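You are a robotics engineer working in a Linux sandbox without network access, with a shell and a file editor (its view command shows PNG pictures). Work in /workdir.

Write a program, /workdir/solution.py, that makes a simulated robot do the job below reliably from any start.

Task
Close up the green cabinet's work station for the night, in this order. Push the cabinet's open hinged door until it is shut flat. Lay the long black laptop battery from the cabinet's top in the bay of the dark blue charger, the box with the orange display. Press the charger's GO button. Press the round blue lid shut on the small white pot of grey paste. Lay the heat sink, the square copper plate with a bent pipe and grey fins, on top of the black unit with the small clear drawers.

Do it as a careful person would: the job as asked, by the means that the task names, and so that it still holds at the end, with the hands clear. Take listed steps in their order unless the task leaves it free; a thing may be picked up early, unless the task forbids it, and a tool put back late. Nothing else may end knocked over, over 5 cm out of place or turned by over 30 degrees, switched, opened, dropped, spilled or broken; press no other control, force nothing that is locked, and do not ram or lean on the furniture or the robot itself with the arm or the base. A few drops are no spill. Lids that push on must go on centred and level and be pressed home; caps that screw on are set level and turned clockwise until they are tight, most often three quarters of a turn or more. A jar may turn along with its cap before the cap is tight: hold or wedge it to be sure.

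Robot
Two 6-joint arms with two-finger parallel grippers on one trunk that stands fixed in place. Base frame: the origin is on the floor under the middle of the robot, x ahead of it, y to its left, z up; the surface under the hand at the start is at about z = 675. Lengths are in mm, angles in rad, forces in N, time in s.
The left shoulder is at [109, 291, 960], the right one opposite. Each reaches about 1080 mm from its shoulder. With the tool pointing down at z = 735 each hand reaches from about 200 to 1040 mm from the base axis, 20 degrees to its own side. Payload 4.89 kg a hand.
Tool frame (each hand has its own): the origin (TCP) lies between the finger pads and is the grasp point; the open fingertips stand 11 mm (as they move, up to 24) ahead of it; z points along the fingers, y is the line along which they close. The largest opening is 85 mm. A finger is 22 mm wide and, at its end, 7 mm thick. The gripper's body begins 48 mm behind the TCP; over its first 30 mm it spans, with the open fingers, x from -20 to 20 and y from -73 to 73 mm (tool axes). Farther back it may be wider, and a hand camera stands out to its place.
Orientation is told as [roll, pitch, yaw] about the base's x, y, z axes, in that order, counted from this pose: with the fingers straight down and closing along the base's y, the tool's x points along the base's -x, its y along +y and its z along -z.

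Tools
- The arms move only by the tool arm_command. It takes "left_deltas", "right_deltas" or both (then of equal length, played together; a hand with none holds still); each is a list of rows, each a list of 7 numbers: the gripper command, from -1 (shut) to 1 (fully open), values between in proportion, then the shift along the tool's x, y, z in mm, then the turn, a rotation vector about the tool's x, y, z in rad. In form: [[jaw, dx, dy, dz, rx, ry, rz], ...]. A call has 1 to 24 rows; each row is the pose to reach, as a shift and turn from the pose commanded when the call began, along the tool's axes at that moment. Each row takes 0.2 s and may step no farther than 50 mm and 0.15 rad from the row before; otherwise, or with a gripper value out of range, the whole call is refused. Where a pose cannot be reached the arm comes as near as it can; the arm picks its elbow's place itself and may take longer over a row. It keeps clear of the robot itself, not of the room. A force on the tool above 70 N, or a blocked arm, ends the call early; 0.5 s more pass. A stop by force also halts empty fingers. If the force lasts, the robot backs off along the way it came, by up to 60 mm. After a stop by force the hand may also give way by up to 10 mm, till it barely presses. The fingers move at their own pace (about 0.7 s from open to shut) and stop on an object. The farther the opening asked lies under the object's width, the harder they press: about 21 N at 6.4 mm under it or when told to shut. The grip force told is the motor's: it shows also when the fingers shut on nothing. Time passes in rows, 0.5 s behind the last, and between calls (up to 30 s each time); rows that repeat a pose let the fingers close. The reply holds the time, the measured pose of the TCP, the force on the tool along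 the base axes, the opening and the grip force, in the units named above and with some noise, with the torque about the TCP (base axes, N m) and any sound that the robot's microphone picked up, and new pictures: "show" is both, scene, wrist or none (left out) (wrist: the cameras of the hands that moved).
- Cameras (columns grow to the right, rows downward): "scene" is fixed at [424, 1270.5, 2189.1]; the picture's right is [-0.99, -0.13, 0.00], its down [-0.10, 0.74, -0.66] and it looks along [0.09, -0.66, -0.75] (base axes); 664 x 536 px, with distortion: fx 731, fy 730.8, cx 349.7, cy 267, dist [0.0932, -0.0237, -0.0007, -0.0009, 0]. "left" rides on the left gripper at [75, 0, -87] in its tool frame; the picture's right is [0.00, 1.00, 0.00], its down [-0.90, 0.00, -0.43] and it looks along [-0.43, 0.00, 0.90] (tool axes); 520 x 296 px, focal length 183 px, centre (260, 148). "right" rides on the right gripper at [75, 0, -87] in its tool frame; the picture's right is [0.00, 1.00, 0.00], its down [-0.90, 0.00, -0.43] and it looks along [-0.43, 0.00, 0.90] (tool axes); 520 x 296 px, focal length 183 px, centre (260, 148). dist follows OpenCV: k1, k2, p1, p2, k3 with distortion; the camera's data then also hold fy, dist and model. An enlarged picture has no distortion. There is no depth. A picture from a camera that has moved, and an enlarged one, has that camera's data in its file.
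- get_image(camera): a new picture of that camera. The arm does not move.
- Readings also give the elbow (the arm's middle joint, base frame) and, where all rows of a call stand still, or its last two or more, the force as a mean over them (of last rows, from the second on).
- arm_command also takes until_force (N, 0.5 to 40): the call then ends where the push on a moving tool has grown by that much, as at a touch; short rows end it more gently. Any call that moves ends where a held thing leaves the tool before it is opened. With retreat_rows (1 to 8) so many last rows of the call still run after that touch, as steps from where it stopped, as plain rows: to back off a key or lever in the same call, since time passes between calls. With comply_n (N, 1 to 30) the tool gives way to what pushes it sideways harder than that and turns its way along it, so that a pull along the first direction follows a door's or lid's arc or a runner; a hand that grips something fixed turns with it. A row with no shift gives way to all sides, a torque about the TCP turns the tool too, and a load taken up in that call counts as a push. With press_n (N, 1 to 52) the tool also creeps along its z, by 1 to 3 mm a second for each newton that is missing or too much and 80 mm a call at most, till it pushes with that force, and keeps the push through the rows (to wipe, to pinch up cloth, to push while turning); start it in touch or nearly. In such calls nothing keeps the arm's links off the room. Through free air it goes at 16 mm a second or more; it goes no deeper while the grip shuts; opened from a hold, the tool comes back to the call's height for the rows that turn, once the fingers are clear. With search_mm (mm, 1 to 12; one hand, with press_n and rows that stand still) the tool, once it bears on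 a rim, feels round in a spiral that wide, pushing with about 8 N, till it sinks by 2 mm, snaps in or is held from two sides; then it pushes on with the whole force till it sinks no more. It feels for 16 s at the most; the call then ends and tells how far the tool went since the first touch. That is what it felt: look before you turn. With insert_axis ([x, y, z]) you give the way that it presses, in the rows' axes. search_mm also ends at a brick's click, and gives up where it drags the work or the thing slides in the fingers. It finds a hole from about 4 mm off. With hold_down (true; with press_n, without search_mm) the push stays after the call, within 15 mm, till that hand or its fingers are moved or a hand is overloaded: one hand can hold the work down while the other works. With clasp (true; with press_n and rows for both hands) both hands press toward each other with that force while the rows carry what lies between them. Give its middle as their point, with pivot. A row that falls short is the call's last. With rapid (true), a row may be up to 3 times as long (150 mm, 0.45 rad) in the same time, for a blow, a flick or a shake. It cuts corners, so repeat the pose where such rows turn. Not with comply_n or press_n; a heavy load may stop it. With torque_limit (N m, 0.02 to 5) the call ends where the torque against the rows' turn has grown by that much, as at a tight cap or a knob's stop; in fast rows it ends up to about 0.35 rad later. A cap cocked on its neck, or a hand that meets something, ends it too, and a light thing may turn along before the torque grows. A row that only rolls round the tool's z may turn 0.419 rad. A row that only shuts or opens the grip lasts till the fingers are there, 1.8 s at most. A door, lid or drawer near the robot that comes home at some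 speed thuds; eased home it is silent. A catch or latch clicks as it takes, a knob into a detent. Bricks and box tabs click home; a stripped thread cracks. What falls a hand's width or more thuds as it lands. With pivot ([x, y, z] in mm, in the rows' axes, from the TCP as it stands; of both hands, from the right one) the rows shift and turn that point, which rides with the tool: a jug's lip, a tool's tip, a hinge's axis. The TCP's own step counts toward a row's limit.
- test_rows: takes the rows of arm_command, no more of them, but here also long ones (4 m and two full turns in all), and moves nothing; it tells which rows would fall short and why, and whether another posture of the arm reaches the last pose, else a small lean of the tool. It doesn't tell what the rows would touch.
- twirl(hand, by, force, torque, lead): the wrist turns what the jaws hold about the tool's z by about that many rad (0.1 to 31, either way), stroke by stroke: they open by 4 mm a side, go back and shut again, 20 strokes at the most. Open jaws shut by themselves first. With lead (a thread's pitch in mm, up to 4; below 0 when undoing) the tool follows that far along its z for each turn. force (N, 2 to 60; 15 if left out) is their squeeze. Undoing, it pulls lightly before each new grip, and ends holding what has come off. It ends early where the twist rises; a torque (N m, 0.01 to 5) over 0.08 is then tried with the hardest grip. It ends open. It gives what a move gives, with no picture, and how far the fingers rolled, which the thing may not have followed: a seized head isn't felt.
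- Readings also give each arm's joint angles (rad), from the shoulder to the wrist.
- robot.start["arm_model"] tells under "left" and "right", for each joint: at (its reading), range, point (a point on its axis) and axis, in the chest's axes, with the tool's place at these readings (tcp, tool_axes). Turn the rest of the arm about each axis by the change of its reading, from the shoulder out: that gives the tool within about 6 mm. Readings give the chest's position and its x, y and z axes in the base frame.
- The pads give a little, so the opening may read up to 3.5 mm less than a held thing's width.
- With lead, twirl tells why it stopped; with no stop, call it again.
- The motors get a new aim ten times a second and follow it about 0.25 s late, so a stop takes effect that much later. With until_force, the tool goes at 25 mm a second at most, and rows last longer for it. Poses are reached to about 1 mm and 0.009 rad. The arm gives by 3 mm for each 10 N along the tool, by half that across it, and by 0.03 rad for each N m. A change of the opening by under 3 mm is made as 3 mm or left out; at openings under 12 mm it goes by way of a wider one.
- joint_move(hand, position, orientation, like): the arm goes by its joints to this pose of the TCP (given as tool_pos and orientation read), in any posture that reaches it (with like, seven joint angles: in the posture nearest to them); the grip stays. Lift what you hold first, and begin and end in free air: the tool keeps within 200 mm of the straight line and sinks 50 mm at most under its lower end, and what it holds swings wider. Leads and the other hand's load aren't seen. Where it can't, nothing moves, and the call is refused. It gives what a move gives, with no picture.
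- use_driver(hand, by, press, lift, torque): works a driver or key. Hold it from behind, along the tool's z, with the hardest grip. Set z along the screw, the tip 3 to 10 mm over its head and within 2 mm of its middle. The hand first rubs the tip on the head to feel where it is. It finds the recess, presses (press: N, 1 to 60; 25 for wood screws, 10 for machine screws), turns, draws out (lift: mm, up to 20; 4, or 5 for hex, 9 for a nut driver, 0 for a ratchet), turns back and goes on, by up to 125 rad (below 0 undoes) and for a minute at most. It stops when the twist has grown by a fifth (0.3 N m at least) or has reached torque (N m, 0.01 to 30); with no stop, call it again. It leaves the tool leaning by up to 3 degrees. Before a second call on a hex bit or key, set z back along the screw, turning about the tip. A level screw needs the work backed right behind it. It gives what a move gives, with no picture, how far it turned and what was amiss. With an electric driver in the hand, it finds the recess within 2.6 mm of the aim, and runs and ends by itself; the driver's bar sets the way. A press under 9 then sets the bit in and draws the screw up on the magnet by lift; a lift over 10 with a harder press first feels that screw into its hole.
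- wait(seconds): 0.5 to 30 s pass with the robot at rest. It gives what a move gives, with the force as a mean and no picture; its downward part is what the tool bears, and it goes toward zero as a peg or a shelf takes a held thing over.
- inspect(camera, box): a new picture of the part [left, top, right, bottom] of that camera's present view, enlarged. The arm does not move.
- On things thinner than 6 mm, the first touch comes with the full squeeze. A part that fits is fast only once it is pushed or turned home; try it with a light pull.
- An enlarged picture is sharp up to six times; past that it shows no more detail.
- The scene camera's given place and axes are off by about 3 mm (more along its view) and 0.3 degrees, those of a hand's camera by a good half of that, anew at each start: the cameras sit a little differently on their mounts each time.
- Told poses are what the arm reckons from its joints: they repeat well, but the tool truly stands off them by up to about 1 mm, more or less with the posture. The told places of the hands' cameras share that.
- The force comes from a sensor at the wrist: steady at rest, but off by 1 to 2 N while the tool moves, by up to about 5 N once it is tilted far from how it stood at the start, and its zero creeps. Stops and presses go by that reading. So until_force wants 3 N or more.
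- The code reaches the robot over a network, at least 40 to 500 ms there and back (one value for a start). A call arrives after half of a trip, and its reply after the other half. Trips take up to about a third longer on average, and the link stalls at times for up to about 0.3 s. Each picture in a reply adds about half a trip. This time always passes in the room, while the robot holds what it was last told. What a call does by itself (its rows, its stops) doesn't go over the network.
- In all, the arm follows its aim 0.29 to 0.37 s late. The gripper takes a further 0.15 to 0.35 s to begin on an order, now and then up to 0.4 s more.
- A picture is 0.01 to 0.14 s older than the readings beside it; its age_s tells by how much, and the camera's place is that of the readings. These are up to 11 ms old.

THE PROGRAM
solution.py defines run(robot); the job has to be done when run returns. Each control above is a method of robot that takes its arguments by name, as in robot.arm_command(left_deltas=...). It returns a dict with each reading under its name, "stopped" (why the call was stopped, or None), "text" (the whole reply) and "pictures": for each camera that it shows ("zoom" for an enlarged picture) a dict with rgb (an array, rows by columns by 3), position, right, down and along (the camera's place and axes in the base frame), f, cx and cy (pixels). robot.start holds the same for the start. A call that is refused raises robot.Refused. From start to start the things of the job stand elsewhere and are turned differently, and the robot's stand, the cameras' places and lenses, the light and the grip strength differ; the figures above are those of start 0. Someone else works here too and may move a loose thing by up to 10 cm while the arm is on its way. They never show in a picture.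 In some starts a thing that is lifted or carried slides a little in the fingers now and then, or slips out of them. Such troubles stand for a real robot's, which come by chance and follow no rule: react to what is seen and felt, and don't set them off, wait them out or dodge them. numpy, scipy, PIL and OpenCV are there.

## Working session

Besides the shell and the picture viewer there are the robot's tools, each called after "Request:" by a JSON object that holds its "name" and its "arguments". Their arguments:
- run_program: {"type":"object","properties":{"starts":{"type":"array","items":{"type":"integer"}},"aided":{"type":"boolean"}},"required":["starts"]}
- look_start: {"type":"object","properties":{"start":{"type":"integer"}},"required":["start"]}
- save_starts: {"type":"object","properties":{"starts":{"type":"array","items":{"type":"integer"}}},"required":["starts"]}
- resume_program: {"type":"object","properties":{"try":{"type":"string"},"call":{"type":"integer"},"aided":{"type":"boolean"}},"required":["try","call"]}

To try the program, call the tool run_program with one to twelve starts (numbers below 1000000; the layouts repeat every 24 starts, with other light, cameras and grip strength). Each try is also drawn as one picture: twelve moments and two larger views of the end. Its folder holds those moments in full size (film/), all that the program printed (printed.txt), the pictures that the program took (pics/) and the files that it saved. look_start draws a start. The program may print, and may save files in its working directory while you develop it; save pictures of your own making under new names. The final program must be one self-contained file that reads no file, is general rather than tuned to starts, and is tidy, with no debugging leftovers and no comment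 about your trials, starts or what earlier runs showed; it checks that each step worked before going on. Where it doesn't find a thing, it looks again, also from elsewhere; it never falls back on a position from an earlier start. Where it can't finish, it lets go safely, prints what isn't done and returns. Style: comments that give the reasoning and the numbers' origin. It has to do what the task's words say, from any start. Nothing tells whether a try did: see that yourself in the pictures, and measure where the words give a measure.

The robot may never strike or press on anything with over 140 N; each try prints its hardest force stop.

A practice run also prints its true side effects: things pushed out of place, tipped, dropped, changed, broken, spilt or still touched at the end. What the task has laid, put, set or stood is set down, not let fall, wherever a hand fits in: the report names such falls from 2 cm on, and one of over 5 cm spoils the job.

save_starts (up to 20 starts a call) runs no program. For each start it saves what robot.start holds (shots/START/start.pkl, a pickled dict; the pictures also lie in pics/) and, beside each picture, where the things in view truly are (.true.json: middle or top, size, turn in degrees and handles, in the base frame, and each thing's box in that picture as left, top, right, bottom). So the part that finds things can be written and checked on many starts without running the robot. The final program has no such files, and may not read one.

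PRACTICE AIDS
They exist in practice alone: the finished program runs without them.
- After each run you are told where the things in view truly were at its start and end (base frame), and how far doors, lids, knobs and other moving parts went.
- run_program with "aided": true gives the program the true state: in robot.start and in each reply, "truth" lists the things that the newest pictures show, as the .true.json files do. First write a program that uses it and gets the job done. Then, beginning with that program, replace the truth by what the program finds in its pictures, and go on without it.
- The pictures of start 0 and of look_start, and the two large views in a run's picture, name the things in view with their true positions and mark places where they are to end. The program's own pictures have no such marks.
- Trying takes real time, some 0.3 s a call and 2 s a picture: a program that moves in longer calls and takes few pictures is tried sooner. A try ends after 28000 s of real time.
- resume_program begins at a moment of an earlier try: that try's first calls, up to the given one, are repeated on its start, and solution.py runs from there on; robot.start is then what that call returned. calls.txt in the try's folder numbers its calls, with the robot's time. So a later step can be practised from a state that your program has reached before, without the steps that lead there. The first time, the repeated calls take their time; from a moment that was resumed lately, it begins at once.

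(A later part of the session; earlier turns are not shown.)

```bash
cd /workdir && sed -n 1,420p dev/main.py
```

```text
"""Close up the green cabinet's work station for the night.

The right hand pushes the door shut; the left hand does the rest and carries the camera.
Things are found by their colour and shape in top views, and then measured by fitting their
outline to close pictures. Grasps and paths are chosen against a model of the arm and the room.

Lengths are in mm, forces in N. A pose is [x, y, z, roll, pitch, yaw] in the base frame. A thing's
frame has its origin in the middle of its foot. A hand's frame has its origin at the TCP, z up
toward the wrist, y along the closing line and x away from the camera.
"""
import collections
import itertools
import math

import cv2
import numpy as np
from scipy.spatial.transform import Rotation

TOP = 675.0                         # height of the cabinet's top, from the robot's data sheet
FLIP = np.diag([-1.0, 1.0, -1.0])   # turns hand axes into the robot's tool axes
OPEN = 85.0                         # largest opening
MARGIN = 5.0                        # room kept round the gripper, for the cameras' error
rad = math.radians


class Trouble(Exception):
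    """A step didn't work out; it is begun again from a new look at the room."""


# ---------------------------------------------------------------- poses

def pose(x=0.0, y=0.0, z=0.0, roll=0.0, pitch=0.0, yaw=0.0):
    return np.array([x, y, z, roll, pitch, yaw], float)


def axes(p):
    cr, cp, cy = (math.cos(a) for a in p[3:])
    sr, sp, sy = (math.sin(a) for a in p[3:])
    return np.array([[cy * cp, cy * sp * sr - sy * cr, cy * sp * cr + sy * sr],
                     [sy * cp, sy * sp * sr + cy * cr, sy * sp * cr - cy * sr],
                     [-sp, cp * sr, cp * cr]])


def pose_of(position, m):
    return pose(*position, math.atan2(m[2, 1], m[2, 2]), -math.asin(np.clip(m[2, 0], -1, 1)),
                math.atan2(m[1, 0], m[0, 0]))


def to_base(p, points):
    return np.asarray(points, float) @ axes(p).T + p[:3]


def to_local(p, points):
    return (np.asarray(points, float) - p[:3]) @ axes(p)


def compose(a, b):
    return pose_of(to_base(a, b[:3]), axes(a) @ axes(b))


def inverse(p):
    return pose_of(to_local(p, np.zeros(3)), axes(p).T)


def between(poses, step, turn=0.14):
    """The poses along straight lines through the given ones, without the first."""
    path = []
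    for a, b in zip(poses, poses[1:]):
        n = math.ceil(max(np.linalg.norm((b - a)[:3]) / step, np.abs(b - a)[3:].sum() / turn))
        path += [a + (b - a) * k / n for k in range(1, n + 1)]
    return path or [poses[-1]]


# ---------------------------------------------------------------- the things
# Sizes were measured in enlarged pictures and by touch.

def box(length, width, height, x=0.0, y=0.0, z=0.0):
    corners = np.array([(1, 1), (-1, 1), (-1, -1), (1, -1)]) * (length / 2, width / 2) + (x, y)
    return np.array([(*c, h) for h in (z, z + height) for c in corners])


def cylinder(radius, height):
    turns = np.linspace(0, 2 * math.pi, 40, endpoint=False)
    return np.array([(radius * math.cos(a), radius * math.sin(a), h) for h in (0, height) for a in turns])


def surface(part):
    """Points on the edges of a box or cylinder, close enough to stand for it in clearance tests."""
    foot, top = np.split(part, 2)
    rim = np.vstack([np.linspace(a, b, math.ceil(np.linalg.norm(b - a) / 10), endpoint=False)
                     for a, b in zip(foot, np.roll(foot, 1, axis=0))])
    return np.vstack([rim, rim + (top[0] - foot[0])])


class Thing:
    """A thing's shape and looks.

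    parts:   its convex bodies
    patches: (colour, body, weight) as seen from above; `around` is the same for a band round them
    turns:   the yaws to search, in degrees
    edges:   mixes of log red, green and blue that rise from the thing to what lies round it
    outline: the bodies whose outline that marks, if they aren't its parts
    slack:   how far its height, roll and pitch may be from those of lying flat
    least:   the match of colours, and the share of the outline, that must be seen to believe it
    """

    def __init__(self, name, parts, patches, around, turns, edges, outline=None, slack=(0.5, 0.003, 0.003),
                 least=(0.4, 0.5)):
        self.name, self.parts, self.patches, self.around = name, parts, patches, around
        self.outline = outline or parts
        self.turns, self.edges, self.slack = turns, np.array(edges, np.float32), slack
        self.least_match, self.least_outline = least
        self.corners = np.vstack(parts)
        self.points = np.vstack([surface(part) for part in parts])
        self.height = self.corners[:, 2].max()
        self.middle = (self.corners.min(0) + self.corners.max(0)) / 2
        self.radius = np.linalg.norm((self.corners - self.middle)[:, :2], axis=1).max()


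GREENER, BLUER, BRIGHTER = (-0.5, 1, -0.5), (-0.7, -0.3, 1), (0.3, 0.3, 0.3)

# The cabinet is modelled by its top alone, x to the wall; the doors lie flush with its front edge.
DEPTH, WIDTH = 575.0, 800.0
CABINET = Thing("cabinet", [box(DEPTH, WIDTH, 0)], [("green", box(DEPTH, WIDTH, 0), 1)], ("green", -1, 50),
                range(-12, 13, 3), [(0.5, -1, 0.5)], least=(0.25, 0.3))
DOOR_WIDTH, DOOR_TOP, HINGE_IN = 378.0, TOP - 25, 23.0

# The drawers face -x; their clear handles stand out 16 mm, from 40 mm above the foot on.
UNIT = Thing("drawer unit", [box(160, 400, 300)], [("plain", box(160, 400, 0), 3)], ("green", 1, 20),
             range(-12, 13, 3), [BRIGHTER], least=(2.6, 0.5))
HANDLES = box(16, 360, 240, x=-88, z=40)

# The white lettering tells the charger's front, -x, from its back. Its sides, like the battery's,
# mirror the green top, so the outline to go by is that of the upper face, inside its chamfer.
CHARGER = Thing("charger", [box(108, 240, 30)],
                [("plain", box(108, 240, 30), 1), ("pale", box(22, 108, 30, x=-31, y=53), 0.3)],
                ("plain", -1, 14), range(0, 360, 5), [GREENER, BLUER], [box(108, 240, 0, z=29)], (1, 0.005, 0.005))
BAY = pose(16.5, 0, 18, yaw=rad(-90))       # the battery's pose on the bay's floor
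BAY_DEPTH = 12.0
BUTTON = np.array([-32.5, -80, 34])

# The battery's label is on its -x half; its contacts meet the bay's when it lies as BAY says.
# It may rest with an end or a side on the cord or the cloth.
BATTERY_WIDTH = 50.0
BATTERY = Thing("battery", [box(208, BATTERY_WIDTH, 19)], [("black", box(208, BATTERY_WIDTH, 19), 1)],
                ("black", -1, 12), range(0, 180, 4), [GREENER, BLUER], [box(207.2, 49.2, 0, z=18)], (2, 0.05, 0.02))

POT = Thing("pot", [cylinder(22, 20)], [("pale", cylinder(22, 20), 1)], ("pale", -1, 12), [0], [GREENER])
LID_WIDTH = 48.6
LID = Thing("lid", [cylinder(LID_WIDTH / 2, 10)], [("sky", cylinder(LID_WIDTH / 2, 10), 1)],
            ("sky", -1, 12), [0], [(0, 1, -1)])
LID_SHUT = 23.0                             # height of the shut pot

# The heat sink's frame is in its plate; the pipe leaves along x and bends left into the fins.
PLATE, FINS = box(44, 44, 6), box(28, 52, 11, x=79.5, y=64.5)
SINK = Thing("heat sink", [PLATE, FINS],
             [("copper", PLATE, 0.6), ("copper", box(44, 5, 5, x=44), 0.15), ("plain", FINS, 0.3)],
             ("plain", -0.4, 10), range(0, 360, 5), [GREENER], [box(44, 44, 0, z=6), FINS], (0.7, 0.005, 0.005))


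# ---------------------------------------------------------------- the gripper and the arm

def tip(width):
    """How far the fingertips stand ahead of the TCP: they swing on 57 mm links. Fits touches to 0.5 mm."""
    return 24.2 - 57.15 + math.sqrt(57.15 ** 2 - (width / 2 - 5) ** 2)


def finger(width):
    """Cross-sections (z, half thickness, inner y, outer y) of one finger, measured from the side."""
    end, inner, spread = -tip(width), width / 2, width / OPEN
    knuckle = 62 + 13 * spread
    return np.array([(end, 11, inner, inner + 7), (end + 6, 11, inner, inner + 13),
                     (end + 38, 11, inner, inner + 13), (end + 42, 14, inner, inner + 31),
                     (62 + 20 * spread, 20, 0, knuckle), (100, 20, 0, knuckle)])


PALM = box(40, 50, 50, z=48)
MOUNTS = np.vstack([surface(box(34, 28, 34, x=-81, z=82)), surface(box(26, 36, 40, x=42, z=82))])


def gripper_points(width):
    sections = finger(width)
    heights = np.union1d(sections[:, 0], np.arange(sections[0, 0], 100, 8))
    half, inner, outer = (np.interp(heights, sections[:, 0], sections[:, k]) for k in (1, 2, 3))
    return np.vstack([MOUNTS] + [np.stack([sx * half, sy * y, heights], 1) for sx in (-1, 0, 1)
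                                 for sy in (-1, 1) for y in (inner, (inner + outer) / 2, outer)])


def gripper_parts(width):
    """The convex bodies of the gripper that its own camera sees."""
    rings = [np.array([(sx * half, y, z) for sx in (-1, 1) for y in (inner, outer)])
             for z, half, inner, outer in finger(width)]
    return [PALM] + [np.vstack(pair) * (1, side, 1) for pair in zip(rings, rings[1:]) for side in (-1, 1)]


def pinch(at, heading, lean, width):
    """The hand pose whose fingertips, at this opening, end over `at` with their lowest corner at its height.

    A positive lean takes the wrist toward the camera's side.
    """
    p = pose(pitch=-lean, yaw=heading)
    p[:3] = np.add(at, (0, 0, 11 * abs(math.sin(lean)))) + axes(p)[:, 2] * tip(width)
    return p


def backed(p, distance):
    """The pose drawn back along the fingers."""
    return compose(p, pose(z=distance))


class Hand:
    """One arm: its readings, its moves and its reach."""

    def __init__(self, robot, side):
        self.robot, self.side, self.reply = robot, side, robot.start
        self.opening = OPEN
        self.load = None            # the thing held, and its pose in the hand's frame
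        self.spread = 0.0           # the opening at which it is held
        self.aim = self.pose        # the pose commanded last, from which the next rows count
        model = robot.start["arm_model"][side]
        point, sideways = np.array(model["point"]), np.array(model["axis"][1])
        self.shoulder = point[0] + robot.start["chest position"]
        self.upper, self.fore = (np.linalg.norm(np.cross(point[b] - point[a], sideways))
                                 for a, b in ((1, 3), (3, 4)))
        self.fore_aside, self.wrist_aside = ((point[k] - point[0]) @ sideways for k in (4, 5))
        self.wrist = abs((point[6] - point[4]) @ model["axis"][5])
        self.tool = abs((model["tcp"] - point[5]) @ model["tool_axes"][2])
        camera = robot.start["pictures"][side]
        self.eye = to_local(self.pose, camera["position"])
        self.eye_axes = np.array([camera[k] for k in ("right", "down", "along")]) @ axes(self.pose)
        self.lens = {k: camera[k] for k in ("f", "cx", "cy")}
        self.frame = np.array(camera["rgb"].shape[1::-1])

    @property
    def pose(self):
        return pose(*self.reply[self.side + "_tool_pos"], *self.reply[self.side + "_orientation"])

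    @property
    def width(self):
        return self.reply[self.side + "_width"]

    def bringing(self, p):
        """The pose that brings the load to p."""
        return compose(p, inverse(self.load[1]))

    def heard(self, sound):
        return any(line.startswith("heard") and sound in line for line in self.reply["text"].splitlines())

    def links(self, p):
        """Balls (centres, radii) that cover wrist and forearm at this pose; None if it is out of reach."""
        m = axes(p)
        up = m[:, 2]
        wrist = p[:3] + self.tool * up
        out = wrist - self.shoulder
        heading = math.atan2(out[1], out[0]) - math.asin(np.clip(self.wrist_aside / math.hypot(*out[:2]), -1, 1))
        ahead = np.array([math.cos(heading), math.sin(heading), 0])
        aside = np.array([-ahead[1], ahead[0], 0])
        link = np.cross(aside, up)
        link /= np.linalg.norm(link)
        inner = wrist - self.wrist * link
        far, high = (inner - self.shoulder) @ ahead, inner[2] - self.shoulder[2]
        span = math.hypot(far, high)
        twist = math.atan2(np.cross(link, m[:, 0]) @ up, link @ m[:, 0])
        # Folded tighter than this the arm meets its own base; the last joint ends at 3.05 rad.
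        if not 230 < span < self.upper + self.fore - 6 or abs(twist) > 2.9:
            return None
        rise = math.atan2(high, far) + math.acos((span ** 2 + self.upper ** 2 - self.fore ** 2) / (2 * span * self.upper))
        elbow = self.shoulder + self.fore_aside * aside + self.upper * (math.cos(rise) * ahead + (0, 0, math.sin(rise)))
        fore_end = inner + (self.fore_aside - self.wrist_aside) * aside
        chain = ((p[:3] + 135 * up, wrist + 20 * up, 41), (wrist, inner, 45), (inner, fore_end, 58), (fore_end, elbow, 55))
        return (np.vstack([np.linspace(a, b, 8) for a, b, _ in chain]), np.repeat([r for _, _, r in chain], 8))

    def send(self, poses, **options):
        """One call that leads through these poses. Gives the reason if it was stopped."""
        tool = axes(self.aim) @ FLIP
        rows = [[2 * self.opening / OPEN - 1, *((p[:3] - self.aim[:3]) @ tool),
                 *Rotation.from_matrix(tool.T @ axes(p) @ FLIP).as_rotvec()] for p in poses]
        try:
            self.reply = self.robot.arm_command(**{self.side + "_deltas": np.array(rows).tolist()}, **options)
        except self.robot.Refused as refusal:
            raise Trouble(str(refusal)) from None
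        stopped = self.reply["stopped"]
        # Counting from the measured pose each time would add the arm's play twice.
        miss = np.abs(self.pose - poses[-1])
        self.aim = self.pose if stopped or miss[:3].max() > 2 or miss[3:].max() > 0.02 else poses[-1]
        if self.load and (self.width < self.spread - 5 or "left the tool" in (stopped or "")):
            # Only fingers that go on to shut are empty; others still have it by some part.
            self.reply = self.robot.wait(seconds=1)
            thing, self.spread = self.load[0], self.width
            if self.width < 3:
                self.load = None
            raise Trouble(f"the {thing.name} slipped {'in' if self.load else 'out of'} the fingers")
        return stopped

    def move(self, *goals, step=None, **options):
        """Straight lines through the goals, slower with a load. Tells whether a touch ended it."""
        path = between([self.aim, *goals], step or (25 if self.load else 45))
        for k in range(0, len(path), 24):
            stopped = self.send(path[k:k + 24], **options)
            if stopped and "left the tool" in stopped:      # what the fingertips had only pressed on
                return self.move(*goals, step=step, **options)
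            if stopped and "as was asked" not in stopped:
                raise Trouble(stopped)
            if stopped:
                return True
        return False

    def feel(self, goal, force):
        """Go slowly toward the goal till the tool touches with this force. Tells whether it did."""
        return self.move(goal, step=4, until_force=force)

    def press(self, force, poses=()):
        """Bear straight down with this force for a second, and on through the given poses."""
        down = np.array([0, 0, -1.0]) @ axes(self.pose) @ FLIP
        stopped = self.send([self.aim] * 6 + list(poses), press_n=force, insert_axis=down.tolist())
        if stopped:
            raise Trouble(stopped)

    def grip(self, opening):
        self.opening = opening
        self.send([self.aim] * 3)

    def look(self, points=None):
        """A picture from the hand's camera, enlarged to the given points if there are any."""
        if points is None:
            data = self.robot.get_image(camera=self.side)["pictures"][self.side]
        else:
            seen = (to_local(self.pose, points) - self.eye) @ self.eye_axes.T
            pixels = self.lens["f"] * seen[:, :2] / seen[:, 2:] + (self.lens["cx"], self.lens["cy"])
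            low, high = np.clip([pixels.min(0) - 12, pixels.max(0) + 12], 0, self.frame)
            # The box keeps the frame's shape, and the picture is sharp up to six times.
            size = self.frame * np.clip(((high - low) / self.frame).max(), 0.25, 1)
            low = np.clip((low + high - size) / 2, 0, self.frame - size)
            data = self.robot.inspect(camera=self.side, box=[int(v) for v in (*low, *(low + size))])["pictures"]["zoom"]
        return Picture(data).without(self.pose, gripper_parts(self.width))


# ---------------------------------------------------------------- vision

def ramp(value, low, high):
    return np.clip((value - low) / (high - low), 0, 1)


def greenness(rgb):
    r, g, b = cv2.split(rgb)
    return ramp((g - np.maximum(r, b)) / (g + 15), 0.12, 0.28)


def balanced(rgb):
    """The picture freed of the light's strength and cast: the cabinet's green is brought to its daylight shade."""
    green = rgb[greenness(rgb) > 0.9]
    return rgb * ((88, 156, 56) / np.median(green, 0)).astype(np.float32) if len(green) > rgb.size / 100 else rgb


def colours(rgb):
    """Soft maps of the colours that tell the things apart."""
    r, g, b = cv2.split(rgb)
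    green = greenness(rgb)
    blue = ramp((b - r) / (b + 15), 0.3, 0.45)
    copper = ramp((r - g) / (r + 15), 0.1, 0.25)
    plain = (1 - green) * (1 - blue)
    return {"green": green, "copper": copper, "plain": plain,
            "sky": blue * ramp(g, 72, 92),
            # The charger's bay is nearly as dark as the battery, but bluish.
            "black": plain * (1 - ramp((r + g + b) / 3 + 3 * np.maximum(b - r - 2, 0), 42, 62)),
            "pale": plain * (1 - copper) * ramp(g, 75, 105)}


class Picture:
    """A picture with its camera, and the pixels of it that aren't taken by known things."""

    def __init__(self, data):
        self.data = data
        self.rgb = balanced(cv2.GaussianBlur(data["rgb"].astype(np.float32), (0, 0), 0.8))
        self.colour = colours(self.rgb)
        # In logarithms a hue's edge is as strong in the shade as in the light; the offset keeps the grain down.
        self.tones = 100 * np.log(self.rgb + 25)
        self.free = np.ones(self.rgb.shape[:2], np.uint8)

    def depth(self, points):
        return (points - self.data["position"]) @ self.data["along"]

    def project(self, points):
        c = self.data
        depth = np.maximum(self.depth(points), 5)
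        x, y = ((points - c["position"]) @ c[k] / depth for k in ("right", "down"))
        if c.get("dist") is not None:
            k1, k2, p1, p2, k3 = c["dist"]
            r2 = np.minimum(x * x + y * y, 1)
            bend = 1 + k1 * r2 + k2 * r2 ** 2 + k3 * r2 ** 3
            x, y = x * bend + 2 * p1 * x * y + p2 * (r2 + 2 * x * x), y * bend + p1 * (r2 + 2 * y * y) + 2 * p2 * x * y
        # Pixel centres lie at halves in the camera's data and at whole numbers in the array.
        return np.stack([c["cx"] + c["f"] * x, c["cy"] + c.get("fy", c["f"]) * y], -1) - 0.5

    def without(self, p, parts):
        """The same picture with these bodies blanked out, and 2.5 mm round them for the camera's error."""
        other = object.__new__(Picture)
        other.__dict__.update(self.__dict__, free=self.free.copy())
        for part in parts:
            points = to_base(p, part)
            hull = cv2.convexHull(np.clip(self.project(points), -2e4, 2e4).astype(np.int32))
            rim = 2 + 2.5 * self.data["f"] / max(self.depth(points).mean(), 90)
            cv2.fillConvexPoly(other.free, hull, 0)
            cv2.polylines(other.free, [hull], True, 0, int(2 * rim))
        return other

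    def read(self, image, pixels):
        pixels = np.clip(pixels, -1e4, 1e4).astype(np.float32)
        return cv2.remap(image, pixels[..., 0], pixels[..., 1], cv2.INTER_LINEAR)

    def shows(self, pixels):
        return self.read(self.free.astype(np.float32), pixels) > 0.99

    def share(self, colour, points):
        """How much of a colour there is at each of a grid of points; NaN where they can't be seen."""
        pixels = self.project(points)
        return np.where(self.shows(pixels), self.read(self.colour[colour], pixels), np.nan)


def search(thing, pictures, frame, extent, foot=TOP, cell=2.5, merge=np.mean):
```

```bash
cd /workdir && sed -n 420,830p dev/main.py
```

```text
def search(thing, pictures, frame, extent, foot=TOP, cell=2.5, merge=np.mean):
    """Where the thing's colours match best in a top view of a rectangle. Gives the pose, or None.

    What can't be seen counts as a weak match, so that a partly hidden thing is found where it is.
    """
    xs, ys = (np.arange(-e / 2, e / 2 + cell, cell) for e in extent)
    grid = to_base(frame, np.stack([*np.meshgrid(xs, ys, indexing="ij"), np.zeros((len(xs), len(ys)))], -1))
    grid[..., 2] = foot + thing.patches[0][1][:, 2].max()
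    views = {colour: merge(np.ma.masked_invalid([p.share(colour, grid) for p in pictures]), 0).filled(0.3).astype(np.float32)
             for colour in {patch[0] for patch in thing.patches} | {thing.around[0]}}
    band = round(thing.around[2] / cell)
    half = math.ceil(np.linalg.norm(thing.corners[:, :2], axis=1).max() / cell) + band + 2
    disc = cv2.getStructuringElement(cv2.MORPH_ELLIPSE, (2 * band + 1,) * 2)
    best, found = thing.least_match, None
    for turn in thing.turns:
        kernels = {colour: np.zeros((2 * half + 1,) * 2, np.float32) for colour in views}
        body = np.zeros((2 * half + 1,) * 2, np.uint8)
        for colour, part, weight in thing.patches:
            outline = to_base(pose(yaw=rad(turn)), part)[:, 1::-1] / cell + half
            patch = cv2.fillConvexPoly(np.zeros_like(body), cv2.convexHull((outline * 16).astype(np.int32)), 1, shift=4)
            kernels[colour] += patch / patch.sum() * weight
            body |= patch
        ring = cv2.dilate(body, disc) - body
        kernels[thing.around[0]] += ring / ring.sum() * thing.around[1]
        score = sum(cv2.filter2D(views[c], -1, kernels[c], borderType=cv2.BORDER_CONSTANT) for c in views)
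        at = np.unravel_index(score.argmax(), score.shape)
        if score[at] > best:
            best, found = score[at], pose(*grid[at][:2], foot, yaw=frame[5] + rad(turn))
    return found


def outline_edges(thing, p, picture, reach):
    """Points of the thing's outline in view, and the edges that the picture has within `reach` mm of them.

    Gives the points (thing's frame), their outward normals, the edges' pixels, the edges' strength
    and the mm that a pixel spans there.
    """
    points, normals = [], []
    for part in thing.outline:
        pixels = picture.project(to_base(p, part))
        hull = cv2.convexHull(pixels.astype(np.float32), returnPoints=False)[:, 0]
        for a, b in zip(hull, np.roll(hull, -1)):
            side = pixels[b] - pixels[a]
            length = np.linalg.norm(side)
            n = int(np.clip(length / 4, 1, 100))
            if length > 1:
                points.append(part[a] + np.outer((np.arange(n) + 0.5) / n, part[b] - part[a]))
                normals.append(np.tile((side[1] / length, -side[0] / length), (n, 1)))
    points, normals = np.vstack(points), np.vstack(normals)
    placed = to_base(p, points)
    pixels, scale = picture.project(placed), np.maximum(picture.depth(placed), 5) / picture.data["f"]
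    span = np.clip(reach / scale, 2, 40)
    offsets = np.arange(-math.ceil(span.max()) - 2, math.ceil(span.max()) + 2.1, 0.5)
    lines = pixels[:, None] + offsets[:, None] * normals[:, None]
    shown = picture.shows(lines)
    profile = picture.read(picture.tones, lines) @ thing.edges.T
    rise = (profile[:, 6:] - profile[:, :-6]).max(2) * (shown[:, 6:] & shown[:, :-6])
    offsets = offsets[3:-3]
    nearness = np.clip(1 - 0.5 * (offsets / span[:, None]) ** 2, 0, 1) * (np.abs(offsets) <= span[:, None])
    peak = np.clip((rise * nearness).argmax(1), 2, len(offsets) - 3)
    before, at, after = (rise[np.arange(len(peak)), peak + k] for k in (-2, 0, 2))
    found = offsets[peak] + np.clip(0.5 * (after - before) / np.maximum(2 * at - before - after, 1e-3), -1, 1)
    middle = shown.shape[1] // 2
    visible = shown[:, middle - 4:middle + 5].all(1)
    return [v[visible] for v in (points, normals, pixels + found[:, None] * normals, at, scale)]


def refine(thing, pictures, guess, reach, slack):
    """Move the thing's outline onto the pictures' edges. Gives the share of it that they bear out, and the pose."""
    turn = 0.1 if len(thing.turns) > 1 else 1e-4
    prior = 1 / np.array([reach, reach, *(slack or thing.slack), turn]) ** 2
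    p = guess.copy()
    for shrink in (1, 1, 0.6, 0.4, 0.3, 0.2, 0.2):
        matches = [(picture, *outline_edges(thing, p, picture, max(reach * shrink, 1.5))) for picture in pictures]

        def misses(q):
            return np.concatenate([((picture.project(to_base(q, points)) - edges) * normals).sum(1) * scale
                                   for picture, points, normals, edges, _, scale in matches])

        strength, scale = (np.concatenate([m[k] for m in matches]) for k in (4, 5))
        if len(scale) < 20:
            return 0.0, guess
        noise = np.maximum(0.5, 0.8 * scale)
        nudges = np.diag([0.1] * 3 + [1e-3] * 3)
        slopes = np.stack([(misses(p + n) - misses(p)) / n.sum() for n in nudges], 1)
        for _ in range(4):
            miss = misses(p)
            # Faint edges count less, and those far from the outline hardly at all.
            weight = ramp(strength, 10, 30) / (1 + (miss / np.maximum(noise, reach * shrink / 3)) ** 2) ** 2
            # Neighbouring points share their errors, so four of them count as one.
            weight = weight / (4 * noise ** 2)
            information = slopes.T @ (slopes * weight[:, None]) + np.diag(prior)
            p = p - np.linalg.solve(information, slopes.T @ (weight * miss) + prior * (p - guess))
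    agree = np.mean((np.abs(misses(p)) < 2 * noise) & (strength > 18))
    doubt = np.sqrt(np.diag(np.linalg.inv(information))[:2]).max()
    return agree * (doubt < 2.5), p


def fit(thing, pictures, guesses, reach=10.0, slack=None):
    """The best pose that the pictures bear out, starting from each of the guesses; None if there is none."""
    agree, p = max((refine(thing, pictures, guess, reach, slack) for guess in guesses), key=lambda result: result[0])
    return p if agree > thing.least_outline else None


def by_label(battery, picture):
    """The battery's pose, turned end for end if the white print shows on its other half."""
    half = np.array([[(x, y, BATTERY.height) for x in range(15, 96)] for y in range(-17, 18)])
    contrast = []
    for side in (1, -1):
        pixels = picture.project(to_base(battery, half * (side, 1, 1)))
        tones = picture.read(picture.tones, pixels)[picture.shows(pixels)]
        contrast.append(np.ptp(np.percentile(tones.mean(1), (50, 98))) if len(tones) > 300 else 30)
    return compose(battery, pose(yaw=math.pi * (contrast[0] > contrast[1])))


def door_angle(picture, cabinet):
    """How far the door stands open, from the outer edge of its top, green against the floor.

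    Under 2.5 degrees that edge can't be told from the cabinet's own, and the angle is given as zero.
    """
    for degrees in np.arange(110, 2.4, -0.5):
        door = door_pose(cabinet, rad(degrees))
        lines = [[(x, -y, 0) for y in np.arange(180, DOOR_WIDTH - 10, 10)] for x in (5, -5)]
        inside, outside = picture.share("green", to_base(door, lines))
        if np.nan_to_num(inside - outside).mean() > 0.7:
            return rad(degrees)
    return 0.0


def door_pose(cabinet, angle):
    """The door's frame: at the top of its hinge, the leaf along -y, its outer face toward -x."""
    return compose(cabinet, pose(-DEPTH / 2, WIDTH / 2 - HINGE_IN, DOOR_TOP - TOP, yaw=-angle))


# ---------------------------------------------------------------- planning

Grasp = collections.namedtuple("Grasp", "pose width opening cost")      # pose in the thing's frame
# The thing's pose in its support's frame, and how far from there the hand stops to look.
Goal = collections.namedtuple("Goal", "pose standoff")

# The battery is taken 12 mm off its middle, which brings its near end into the camera's view. The
# deep grip holds it level; the shallow one keeps clear of the cord and the cloth's folds.
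BATTERY_GRASPS = [Grasp(pinch((-12 * math.cos(heading), 0, height), heading, rad(lean), BATTERY_WIDTH),
                        BATTERY_WIDTH, BATTERY_WIDTH + 16, lean / 10 + height)
                  for lean in (0, 10, 20) for heading in (0, math.pi) for height in (5, 9)]
# Where its middle can't be reached, it is pulled out by an end, the wrist leaning outward.
BATTERY_ENDS = [Grasp(pinch((-off * math.cos(heading), 0, 9), heading, rad(lean), BATTERY_WIDTH),
                      BATTERY_WIDTH, BATTERY_WIDTH + 13, off / 10 + lean / 10)
                for off in (60, 76, 92) for lean in (20, 35) for heading in (0, math.pi)]
LID_GRASPS = [Grasp(pinch((0, 0, 1.5), rad(heading), rad(lean), LID_WIDTH), LID_WIDTH, LID_WIDTH + gap,
                    lean / 10 + (20 - gap) / 10)
              for lean in (0, 15) for heading in range(-150, 151, 30) for gap in (20, 12)]
# The arm reaches the unit's top only with a leaning hand. The fins give a deeper hold than the plate.
SINK_GRASPS = [Grasp(pinch(at, rad(heading + back), rad(lean), width), width, width + gap,
                     cost + abs(lean - 25) / 20 + (20 - gap) / 10)
               for at, heading, width, cost in (((79.5, 58, 1.5), 90, 28, 0), ((0, 0, 1), 0, 44, 3))
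               for back in (0, 180) for lean in (25, 15, 35, 45) for gap in (20, 12)]


def distance(points, p, part):
    """Distance of each point from the box round a body; below zero inside."""
    local = to_local(p, points)
    out = np.maximum(part.min(0) - local, local - part.max(0))
    return np.linalg.norm(np.maximum(out, 0), axis=1) + np.minimum(out.max(1), 0)


class Room:
    """Where everything was last seen, and what a hand can do among it."""

    def __init__(self):
        self.at = {}

    def bodies(self, skip):
        cabinet = self.at[CABINET]
        # The top is set low so that fingertips may go down to it. Plug and cord stand out from the wall.
        yield cabinet, box(DEPTH, WIDTH, TOP, z=-TOP - MARGIN - 8)
        yield cabinet, box(100, 3000, 2000, x=DEPTH / 2 + 58, z=-TOP)
        yield cabinet, box(100, 3000, 220, x=DEPTH / 2 + 25, z=50)
        for thing, p in self.at.items():
            if thing is not CABINET and thing not in skip:
                for part in thing.parts + [HANDLES] * (thing is UNIT):
                    yield p, part

    def gaps(self, points, radii=0.0, skip=()):
        return np.array([(distance(points, p, part) - radii).min() for p, part in self.bodies(skip)])

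    def gap(self, thing, p):
        """The room round a thing if it were at p."""
        return self.gaps(to_base(p, thing.points), skip=[thing]).min()

    def clearances(self, hand, p, opening, skip=()):
        """The room that each body leaves round arm, gripper and load at a pose; minus infinity out of reach."""
        links = hand.links(p)
        if links is None:
            return np.array([-math.inf])
        points = gripper_points(opening)
        if hand.load:
            points = np.vstack([points, to_base(hand.load[1], hand.load[0].points)])
        radii = np.concatenate([links[1], np.zeros(len(points))])
        return self.gaps(np.vstack([links[0], to_base(p, points)]), radii, skip)

    def is_free(self, hand, poses, opening, skip=(), margin=MARGIN):
        return all((self.clearances(hand, p, opening, skip) > margin).all() for p in [poses[0]] + between(poses, 15))

    def route(self, hand, goal):
        """The lowest free way to a pose: straight, over things, or by way of the open front of the top."""
        start = hand.aim
        opening = max(hand.opening, hand.width)
        # Where the hand begins or ends close to something, the way must only get no closer to that.
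        margin = np.minimum(np.minimum(*(self.clearances(hand, p, opening) for p in (start, goal))) - 0.5, 12)
        front = to_base(self.at[CABINET], (-110, 0, 0))[0]
        for drawn, height in sorted(itertools.product((0, 60, 130, 300), (0, 70, 110, 200, 345, 400)),
                                    key=lambda detour: detour[0] / 4 + detour[1]):
            a, b = (p + pose(-np.clip(p[0] - front, 0, drawn), 0, max(TOP + height - p[2], 0)) for p in (start, goal))
            level = pose(z=max(a[2], b[2]))
            for way in ([a, b], [a, np.where(level, level, a), np.where(level, level, b)]):
                if self.is_free(hand, [start, *way, goal], opening, margin=margin):
                    return [*way, goal]
        raise Trouble("no free way for the arm")

    def footing(self, thing, p):
        """The height that a thing lies at if its middle is at p: one that slipped may be on the charger or the pot."""
        for other in (CHARGER, POT):
            if other is not thing and other in self.at and distance(
                    [(*p[:2], TOP + 10)], self.at[other], other.parts[0])[0] < -2:
                return TOP + other.height
        return TOP

    def viewpoints(self, hand, thing):
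        """Free hand poses from which the camera has the thing clear of the fingers and of the unit.

        The steepest come first; beside the unit, those are from above its top.
        """
        target = to_base(self.at[thing], thing.middle)
        near = max(190, 150 + thing.radius)
        for slant, heading, far in sorted(itertools.product((5, 15, 25, 40), range(-90, 91, 30), (near, 440)),
                                          key=lambda view: view[0] + abs(view[1]) / 5 + view[2] / 15):
            p = pose(pitch=-rad(slant - 10), yaw=rad(heading))
            eye = target + axes(pose(pitch=-rad(slant), yaw=p[5]))[:, 2] * far
            p[:3] = eye - axes(p) @ hand.eye
            if (self.is_free(hand, [p], OPEN, margin=15)
                    and distance(np.linspace(target, eye, 20), self.at[UNIT], UNIT.parts[0]).min() > 3):
                yield p

    def can_grasp(self, hand, thing, at, grasp, margin=MARGIN):
        # The way down is felt, so the fingertips need no margin below them.
        p = compose(at, grasp.pose) + pose(z=MARGIN)
        return (self.is_free(hand, [p, backed(p, 80)], grasp.opening, [thing], margin)
                and self.is_free(hand, [p, p + pose(z=45)], grasp.width, [thing], margin))

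    def placing(self, hand, thing, held, width, goals, onto):
        """The first goal that the hand can reach with the thing lying in it as `held`; None if there is none."""
        for goal in goals:
            p = compose(compose(self.at[onto], goal.pose), inverse(held))
            standoff = p + pose(*axes(pose(yaw=p[5])) @ goal.standoff)
            above = p + pose(z=goal.standoff[2])
            if (self.is_free(hand, [p, above, standoff], width, [thing, onto])
                    and self.is_free(hand, [p, p + pose(z=45)], width + 12, [thing, onto])
                    and self.gap(thing, compose(standoff, held)) > MARGIN):
                return goal, standoff
        return None

    def slide_plan(self, hand, thing, grasps, holds, moves):
        """The first move after which the thing can be grasped, and that one of the holds can make.

        A move is a change of pose, and the end of the thing (1, -1, or 0 for any) that the hold must be at.
        Gives the hold and the thing's poses on the way, or None.
        """
        start = self.at[thing]
        room = min(MARGIN, self.gap(thing, start) - 1)
        holds = [hold for hold in holds if self.can_grasp(hand, thing, start, hold)]
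        for move, side in moves:
            end, usable = start + move, [hold for hold in holds if hold.pose[0] * side >= 0]
            outline = to_local(self.at[CABINET], to_base(end, thing.corners))[:, :2]
            if (not usable or (np.abs(outline) > (DEPTH / 2 + 5, WIDTH / 2 - 20)).any()
                    or self.gap(thing, end) < room
                    or not any(self.can_grasp(hand, thing, end, grasp, MARGIN + 7) for grasp in grasps)):
                continue
            way = [start] + between([start, end], 10, 0.07)
            if all(self.gap(thing, p) >= room for p in way):
                for hold in usable:
                    if self.is_free(hand, [compose(p, hold.pose) for p in way], hold.opening, [thing]):
                        return hold, way
        return None

    def pull_plan(self, hand, thing, grasps, holds):
        """The shortest pull by an end. The other end trails, so the fingers have hardly any twist to bear."""
        pulls = sorted(itertools.product(range(20, 161, 10), np.radians(range(-30, 31, 5)), (1, -1)),
                       key=lambda pull: pull[0] + 170 * abs(pull[1]))
        m, half = axes(self.at[thing]), thing.radius
        moves = [(pose(*m @ (length - half * (1 - math.cos(turn)), half * math.sin(turn), 0) * side, yaw=turn), side)
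                 for length, turn, side in pulls]
        return self.slide_plan(hand, thing, grasps, holds, moves)

    def drag_plan(self, hand, thing, grasps, holds):
        """The shortest slide in any direction, with the fingertips on the thing's top."""
        steps = range(-120, 121, 10)
        drags = sorted(itertools.product(steps, steps, range(-30, 31, 10)), key=lambda m: math.hypot(*m[:2]) + abs(m[2]))
        moves = [(pose(dx, dy, yaw=rad(turn)), 0) for dx, dy, turn in drags if math.hypot(dx, dy) > 15]
        return self.slide_plan(hand, thing, grasps, holds, moves)


def drag_hold(at, heading, lean, opening, cost=0):
    """Fingertips set on a thing's top, with their lowest corner on the point."""
    ahead = 11 * math.cos(lean) * np.array([math.cos(heading), math.sin(heading), 0]) * (lean > 0)
    return Grasp(pinch(at + ahead, heading, lean, opening), opening, opening, cost)


# Two fingertips spread along the battery steer it; in tight places they move toward its free side.
BATTERY_HOLDS = [drag_hold((along, -inward * side, 19), rad(90 * side), rad(lean), 76)
                 for inward in (0, 7, 13) for along in (0, 25, -25) for lean in (20, 30, 40) for side in (1, -1)]
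SINK_HOLDS = [drag_hold((0, 0, 5), rad(heading), rad(lean), 20) for lean in (20, 35) for heading in range(0, 360, 45)]


# ---------------------------------------------------------------- the job

class Station:
    def __init__(self, robot):
        self.robot, self.room = robot, Room()
        self.left, self.right = Hand(robot, "left"), Hand(robot, "right")
        self.at = self.room.at
        self.picture = None         # the last close picture
        self.origin = None          # the hand's pose where it took up its load
        self.failures = 0

    # -------- moving and looking

    def travel(self, goal, opening=None):
        hand = self.left
        if opening is not None and opening < hand.opening:
            hand.opening = opening
        hand.move(*self.room.route(hand, goal))
        if opening is not None and abs(hand.width - opening) > 2:
            hand.grip(opening)

    def overview(self, x, y, lean, heading=0):
        """A wide picture with the camera high over a point of the top, above the unit's height."""
        p = pose(pitch=-rad(lean), yaw=self.at[CABINET][5] + rad(heading))
        p[:3] = to_base(self.at[CABINET], (x, y, 470)) - axes(p) @ self.left.eye
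        self.travel(p, OPEN)
        return self.left.look()

    def door_view(self):
        return self.overview(-DEPTH / 2, 110, -20)

    def sight_cabinet(self, pictures):
        # Only the top is green at its own height from every side.
        cabinet = search(CABINET, pictures, pose(750, 0, TOP), (1200, 1800), cell=8, merge=np.min)
        if cabinet is None:
            self.at.pop(CABINET, None)
            raise Trouble("the cabinet isn't in view")
        self.at[CABINET] = cabinet

    def find_furniture(self):
        if CABINET not in self.at:
            scene = Picture(self.robot.get_image(camera="scene")["pictures"]["scene"])
            self.sight_cabinet([self.left.look(), self.right.look(), scene])
        aside = 20 * (self.failures % 4)
        pictures = [self.overview(-195, 180 + aside, 0), self.overview(-250, 130 - aside, 30)]
        self.sight_cabinet(pictures)
        cabinet = fit(CABINET, pictures, [self.at[CABINET]], 40)
        if cabinet is None:
            raise Trouble("the cabinet's edges aren't clear")
        unit = search(UNIT, pictures[1:], cabinet, (DEPTH, WIDTH), cell=4)
        if unit is not None:
            # The battery, if it lies alongside, looks like more of the unit.
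            guesses = [compose(unit, pose(y=y)) for y in (0, -30, -60, 30)]
            unit = fit(UNIT, [pictures[1], self.left.look(to_base(unit, UNIT.corners))], guesses, 15)
        if unit is None:
            raise Trouble("the drawer unit isn't in view")
        self.at[CABINET], self.at[UNIT] = cabinet, unit

    def survey(self, needed, wanted=()):
        """Find things roughly, from further viewpoints for as long as a needed one is missing."""
        missing = [*needed, *wanted]
        views = [(-195, 180, 0), (-60, 230, 0), (-150, -20, 0), (-40, 330, -10, -60)]
        for view in views:
            picture = self.overview(*view).without(self.at[UNIT], UNIT.parts)
            for thing in list(missing):
                found = search(thing, [picture], self.at[CABINET], (DEPTH + 20, WIDTH))
                if found is None:
                    self.at.pop(thing, None)
                else:
                    self.at[thing] = pose(*found[:2], self.room.footing(thing, found), yaw=found[5])
                    missing.remove(thing)
            if not set(needed) & set(missing):
                return
        raise Trouble(f"the {missing[0].name} isn't in view")

    def measure(self, thing, picture=None):
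        """Find the thing exactly, in a close picture of where it was. Tells whether it was there."""
        last = self.at[thing]
        middle = pose(*to_base(last, thing.middle), yaw=self.at[CABINET][5])
        if picture is None:
            picture = self.left.look(to_base(last, thing.middle + (thing.corners - thing.middle) * (1 + 25 / thing.radius)))
        picture = picture.without(self.at[UNIT], UNIT.parts)
        rough, foot = None, last[2]
        for _ in range(2):
            rough = search(thing, [picture], middle, (2 * thing.radius + 90,) * 2, foot, cell=2)
            if rough is not None:
                foot = self.room.footing(thing, rough)
        # Colours mislead in a slanting view, so the last pose is tried as well. On another thing
        # it may lie aslant, part way down into the bay or over the pot's rim.
        guesses = [p for p in (rough, last) if p is not None]
        found = fit(thing, [picture], guesses, slack=(6, 0.1, 0.05) if foot > TOP else None)
        # Against the bay's dark gap the battery's outline is faint; there its colour has to do.
        if found is None and thing is BATTERY and foot > TOP:
            found = rough
        if found is None:
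            return False
        if thing is BATTERY:
```

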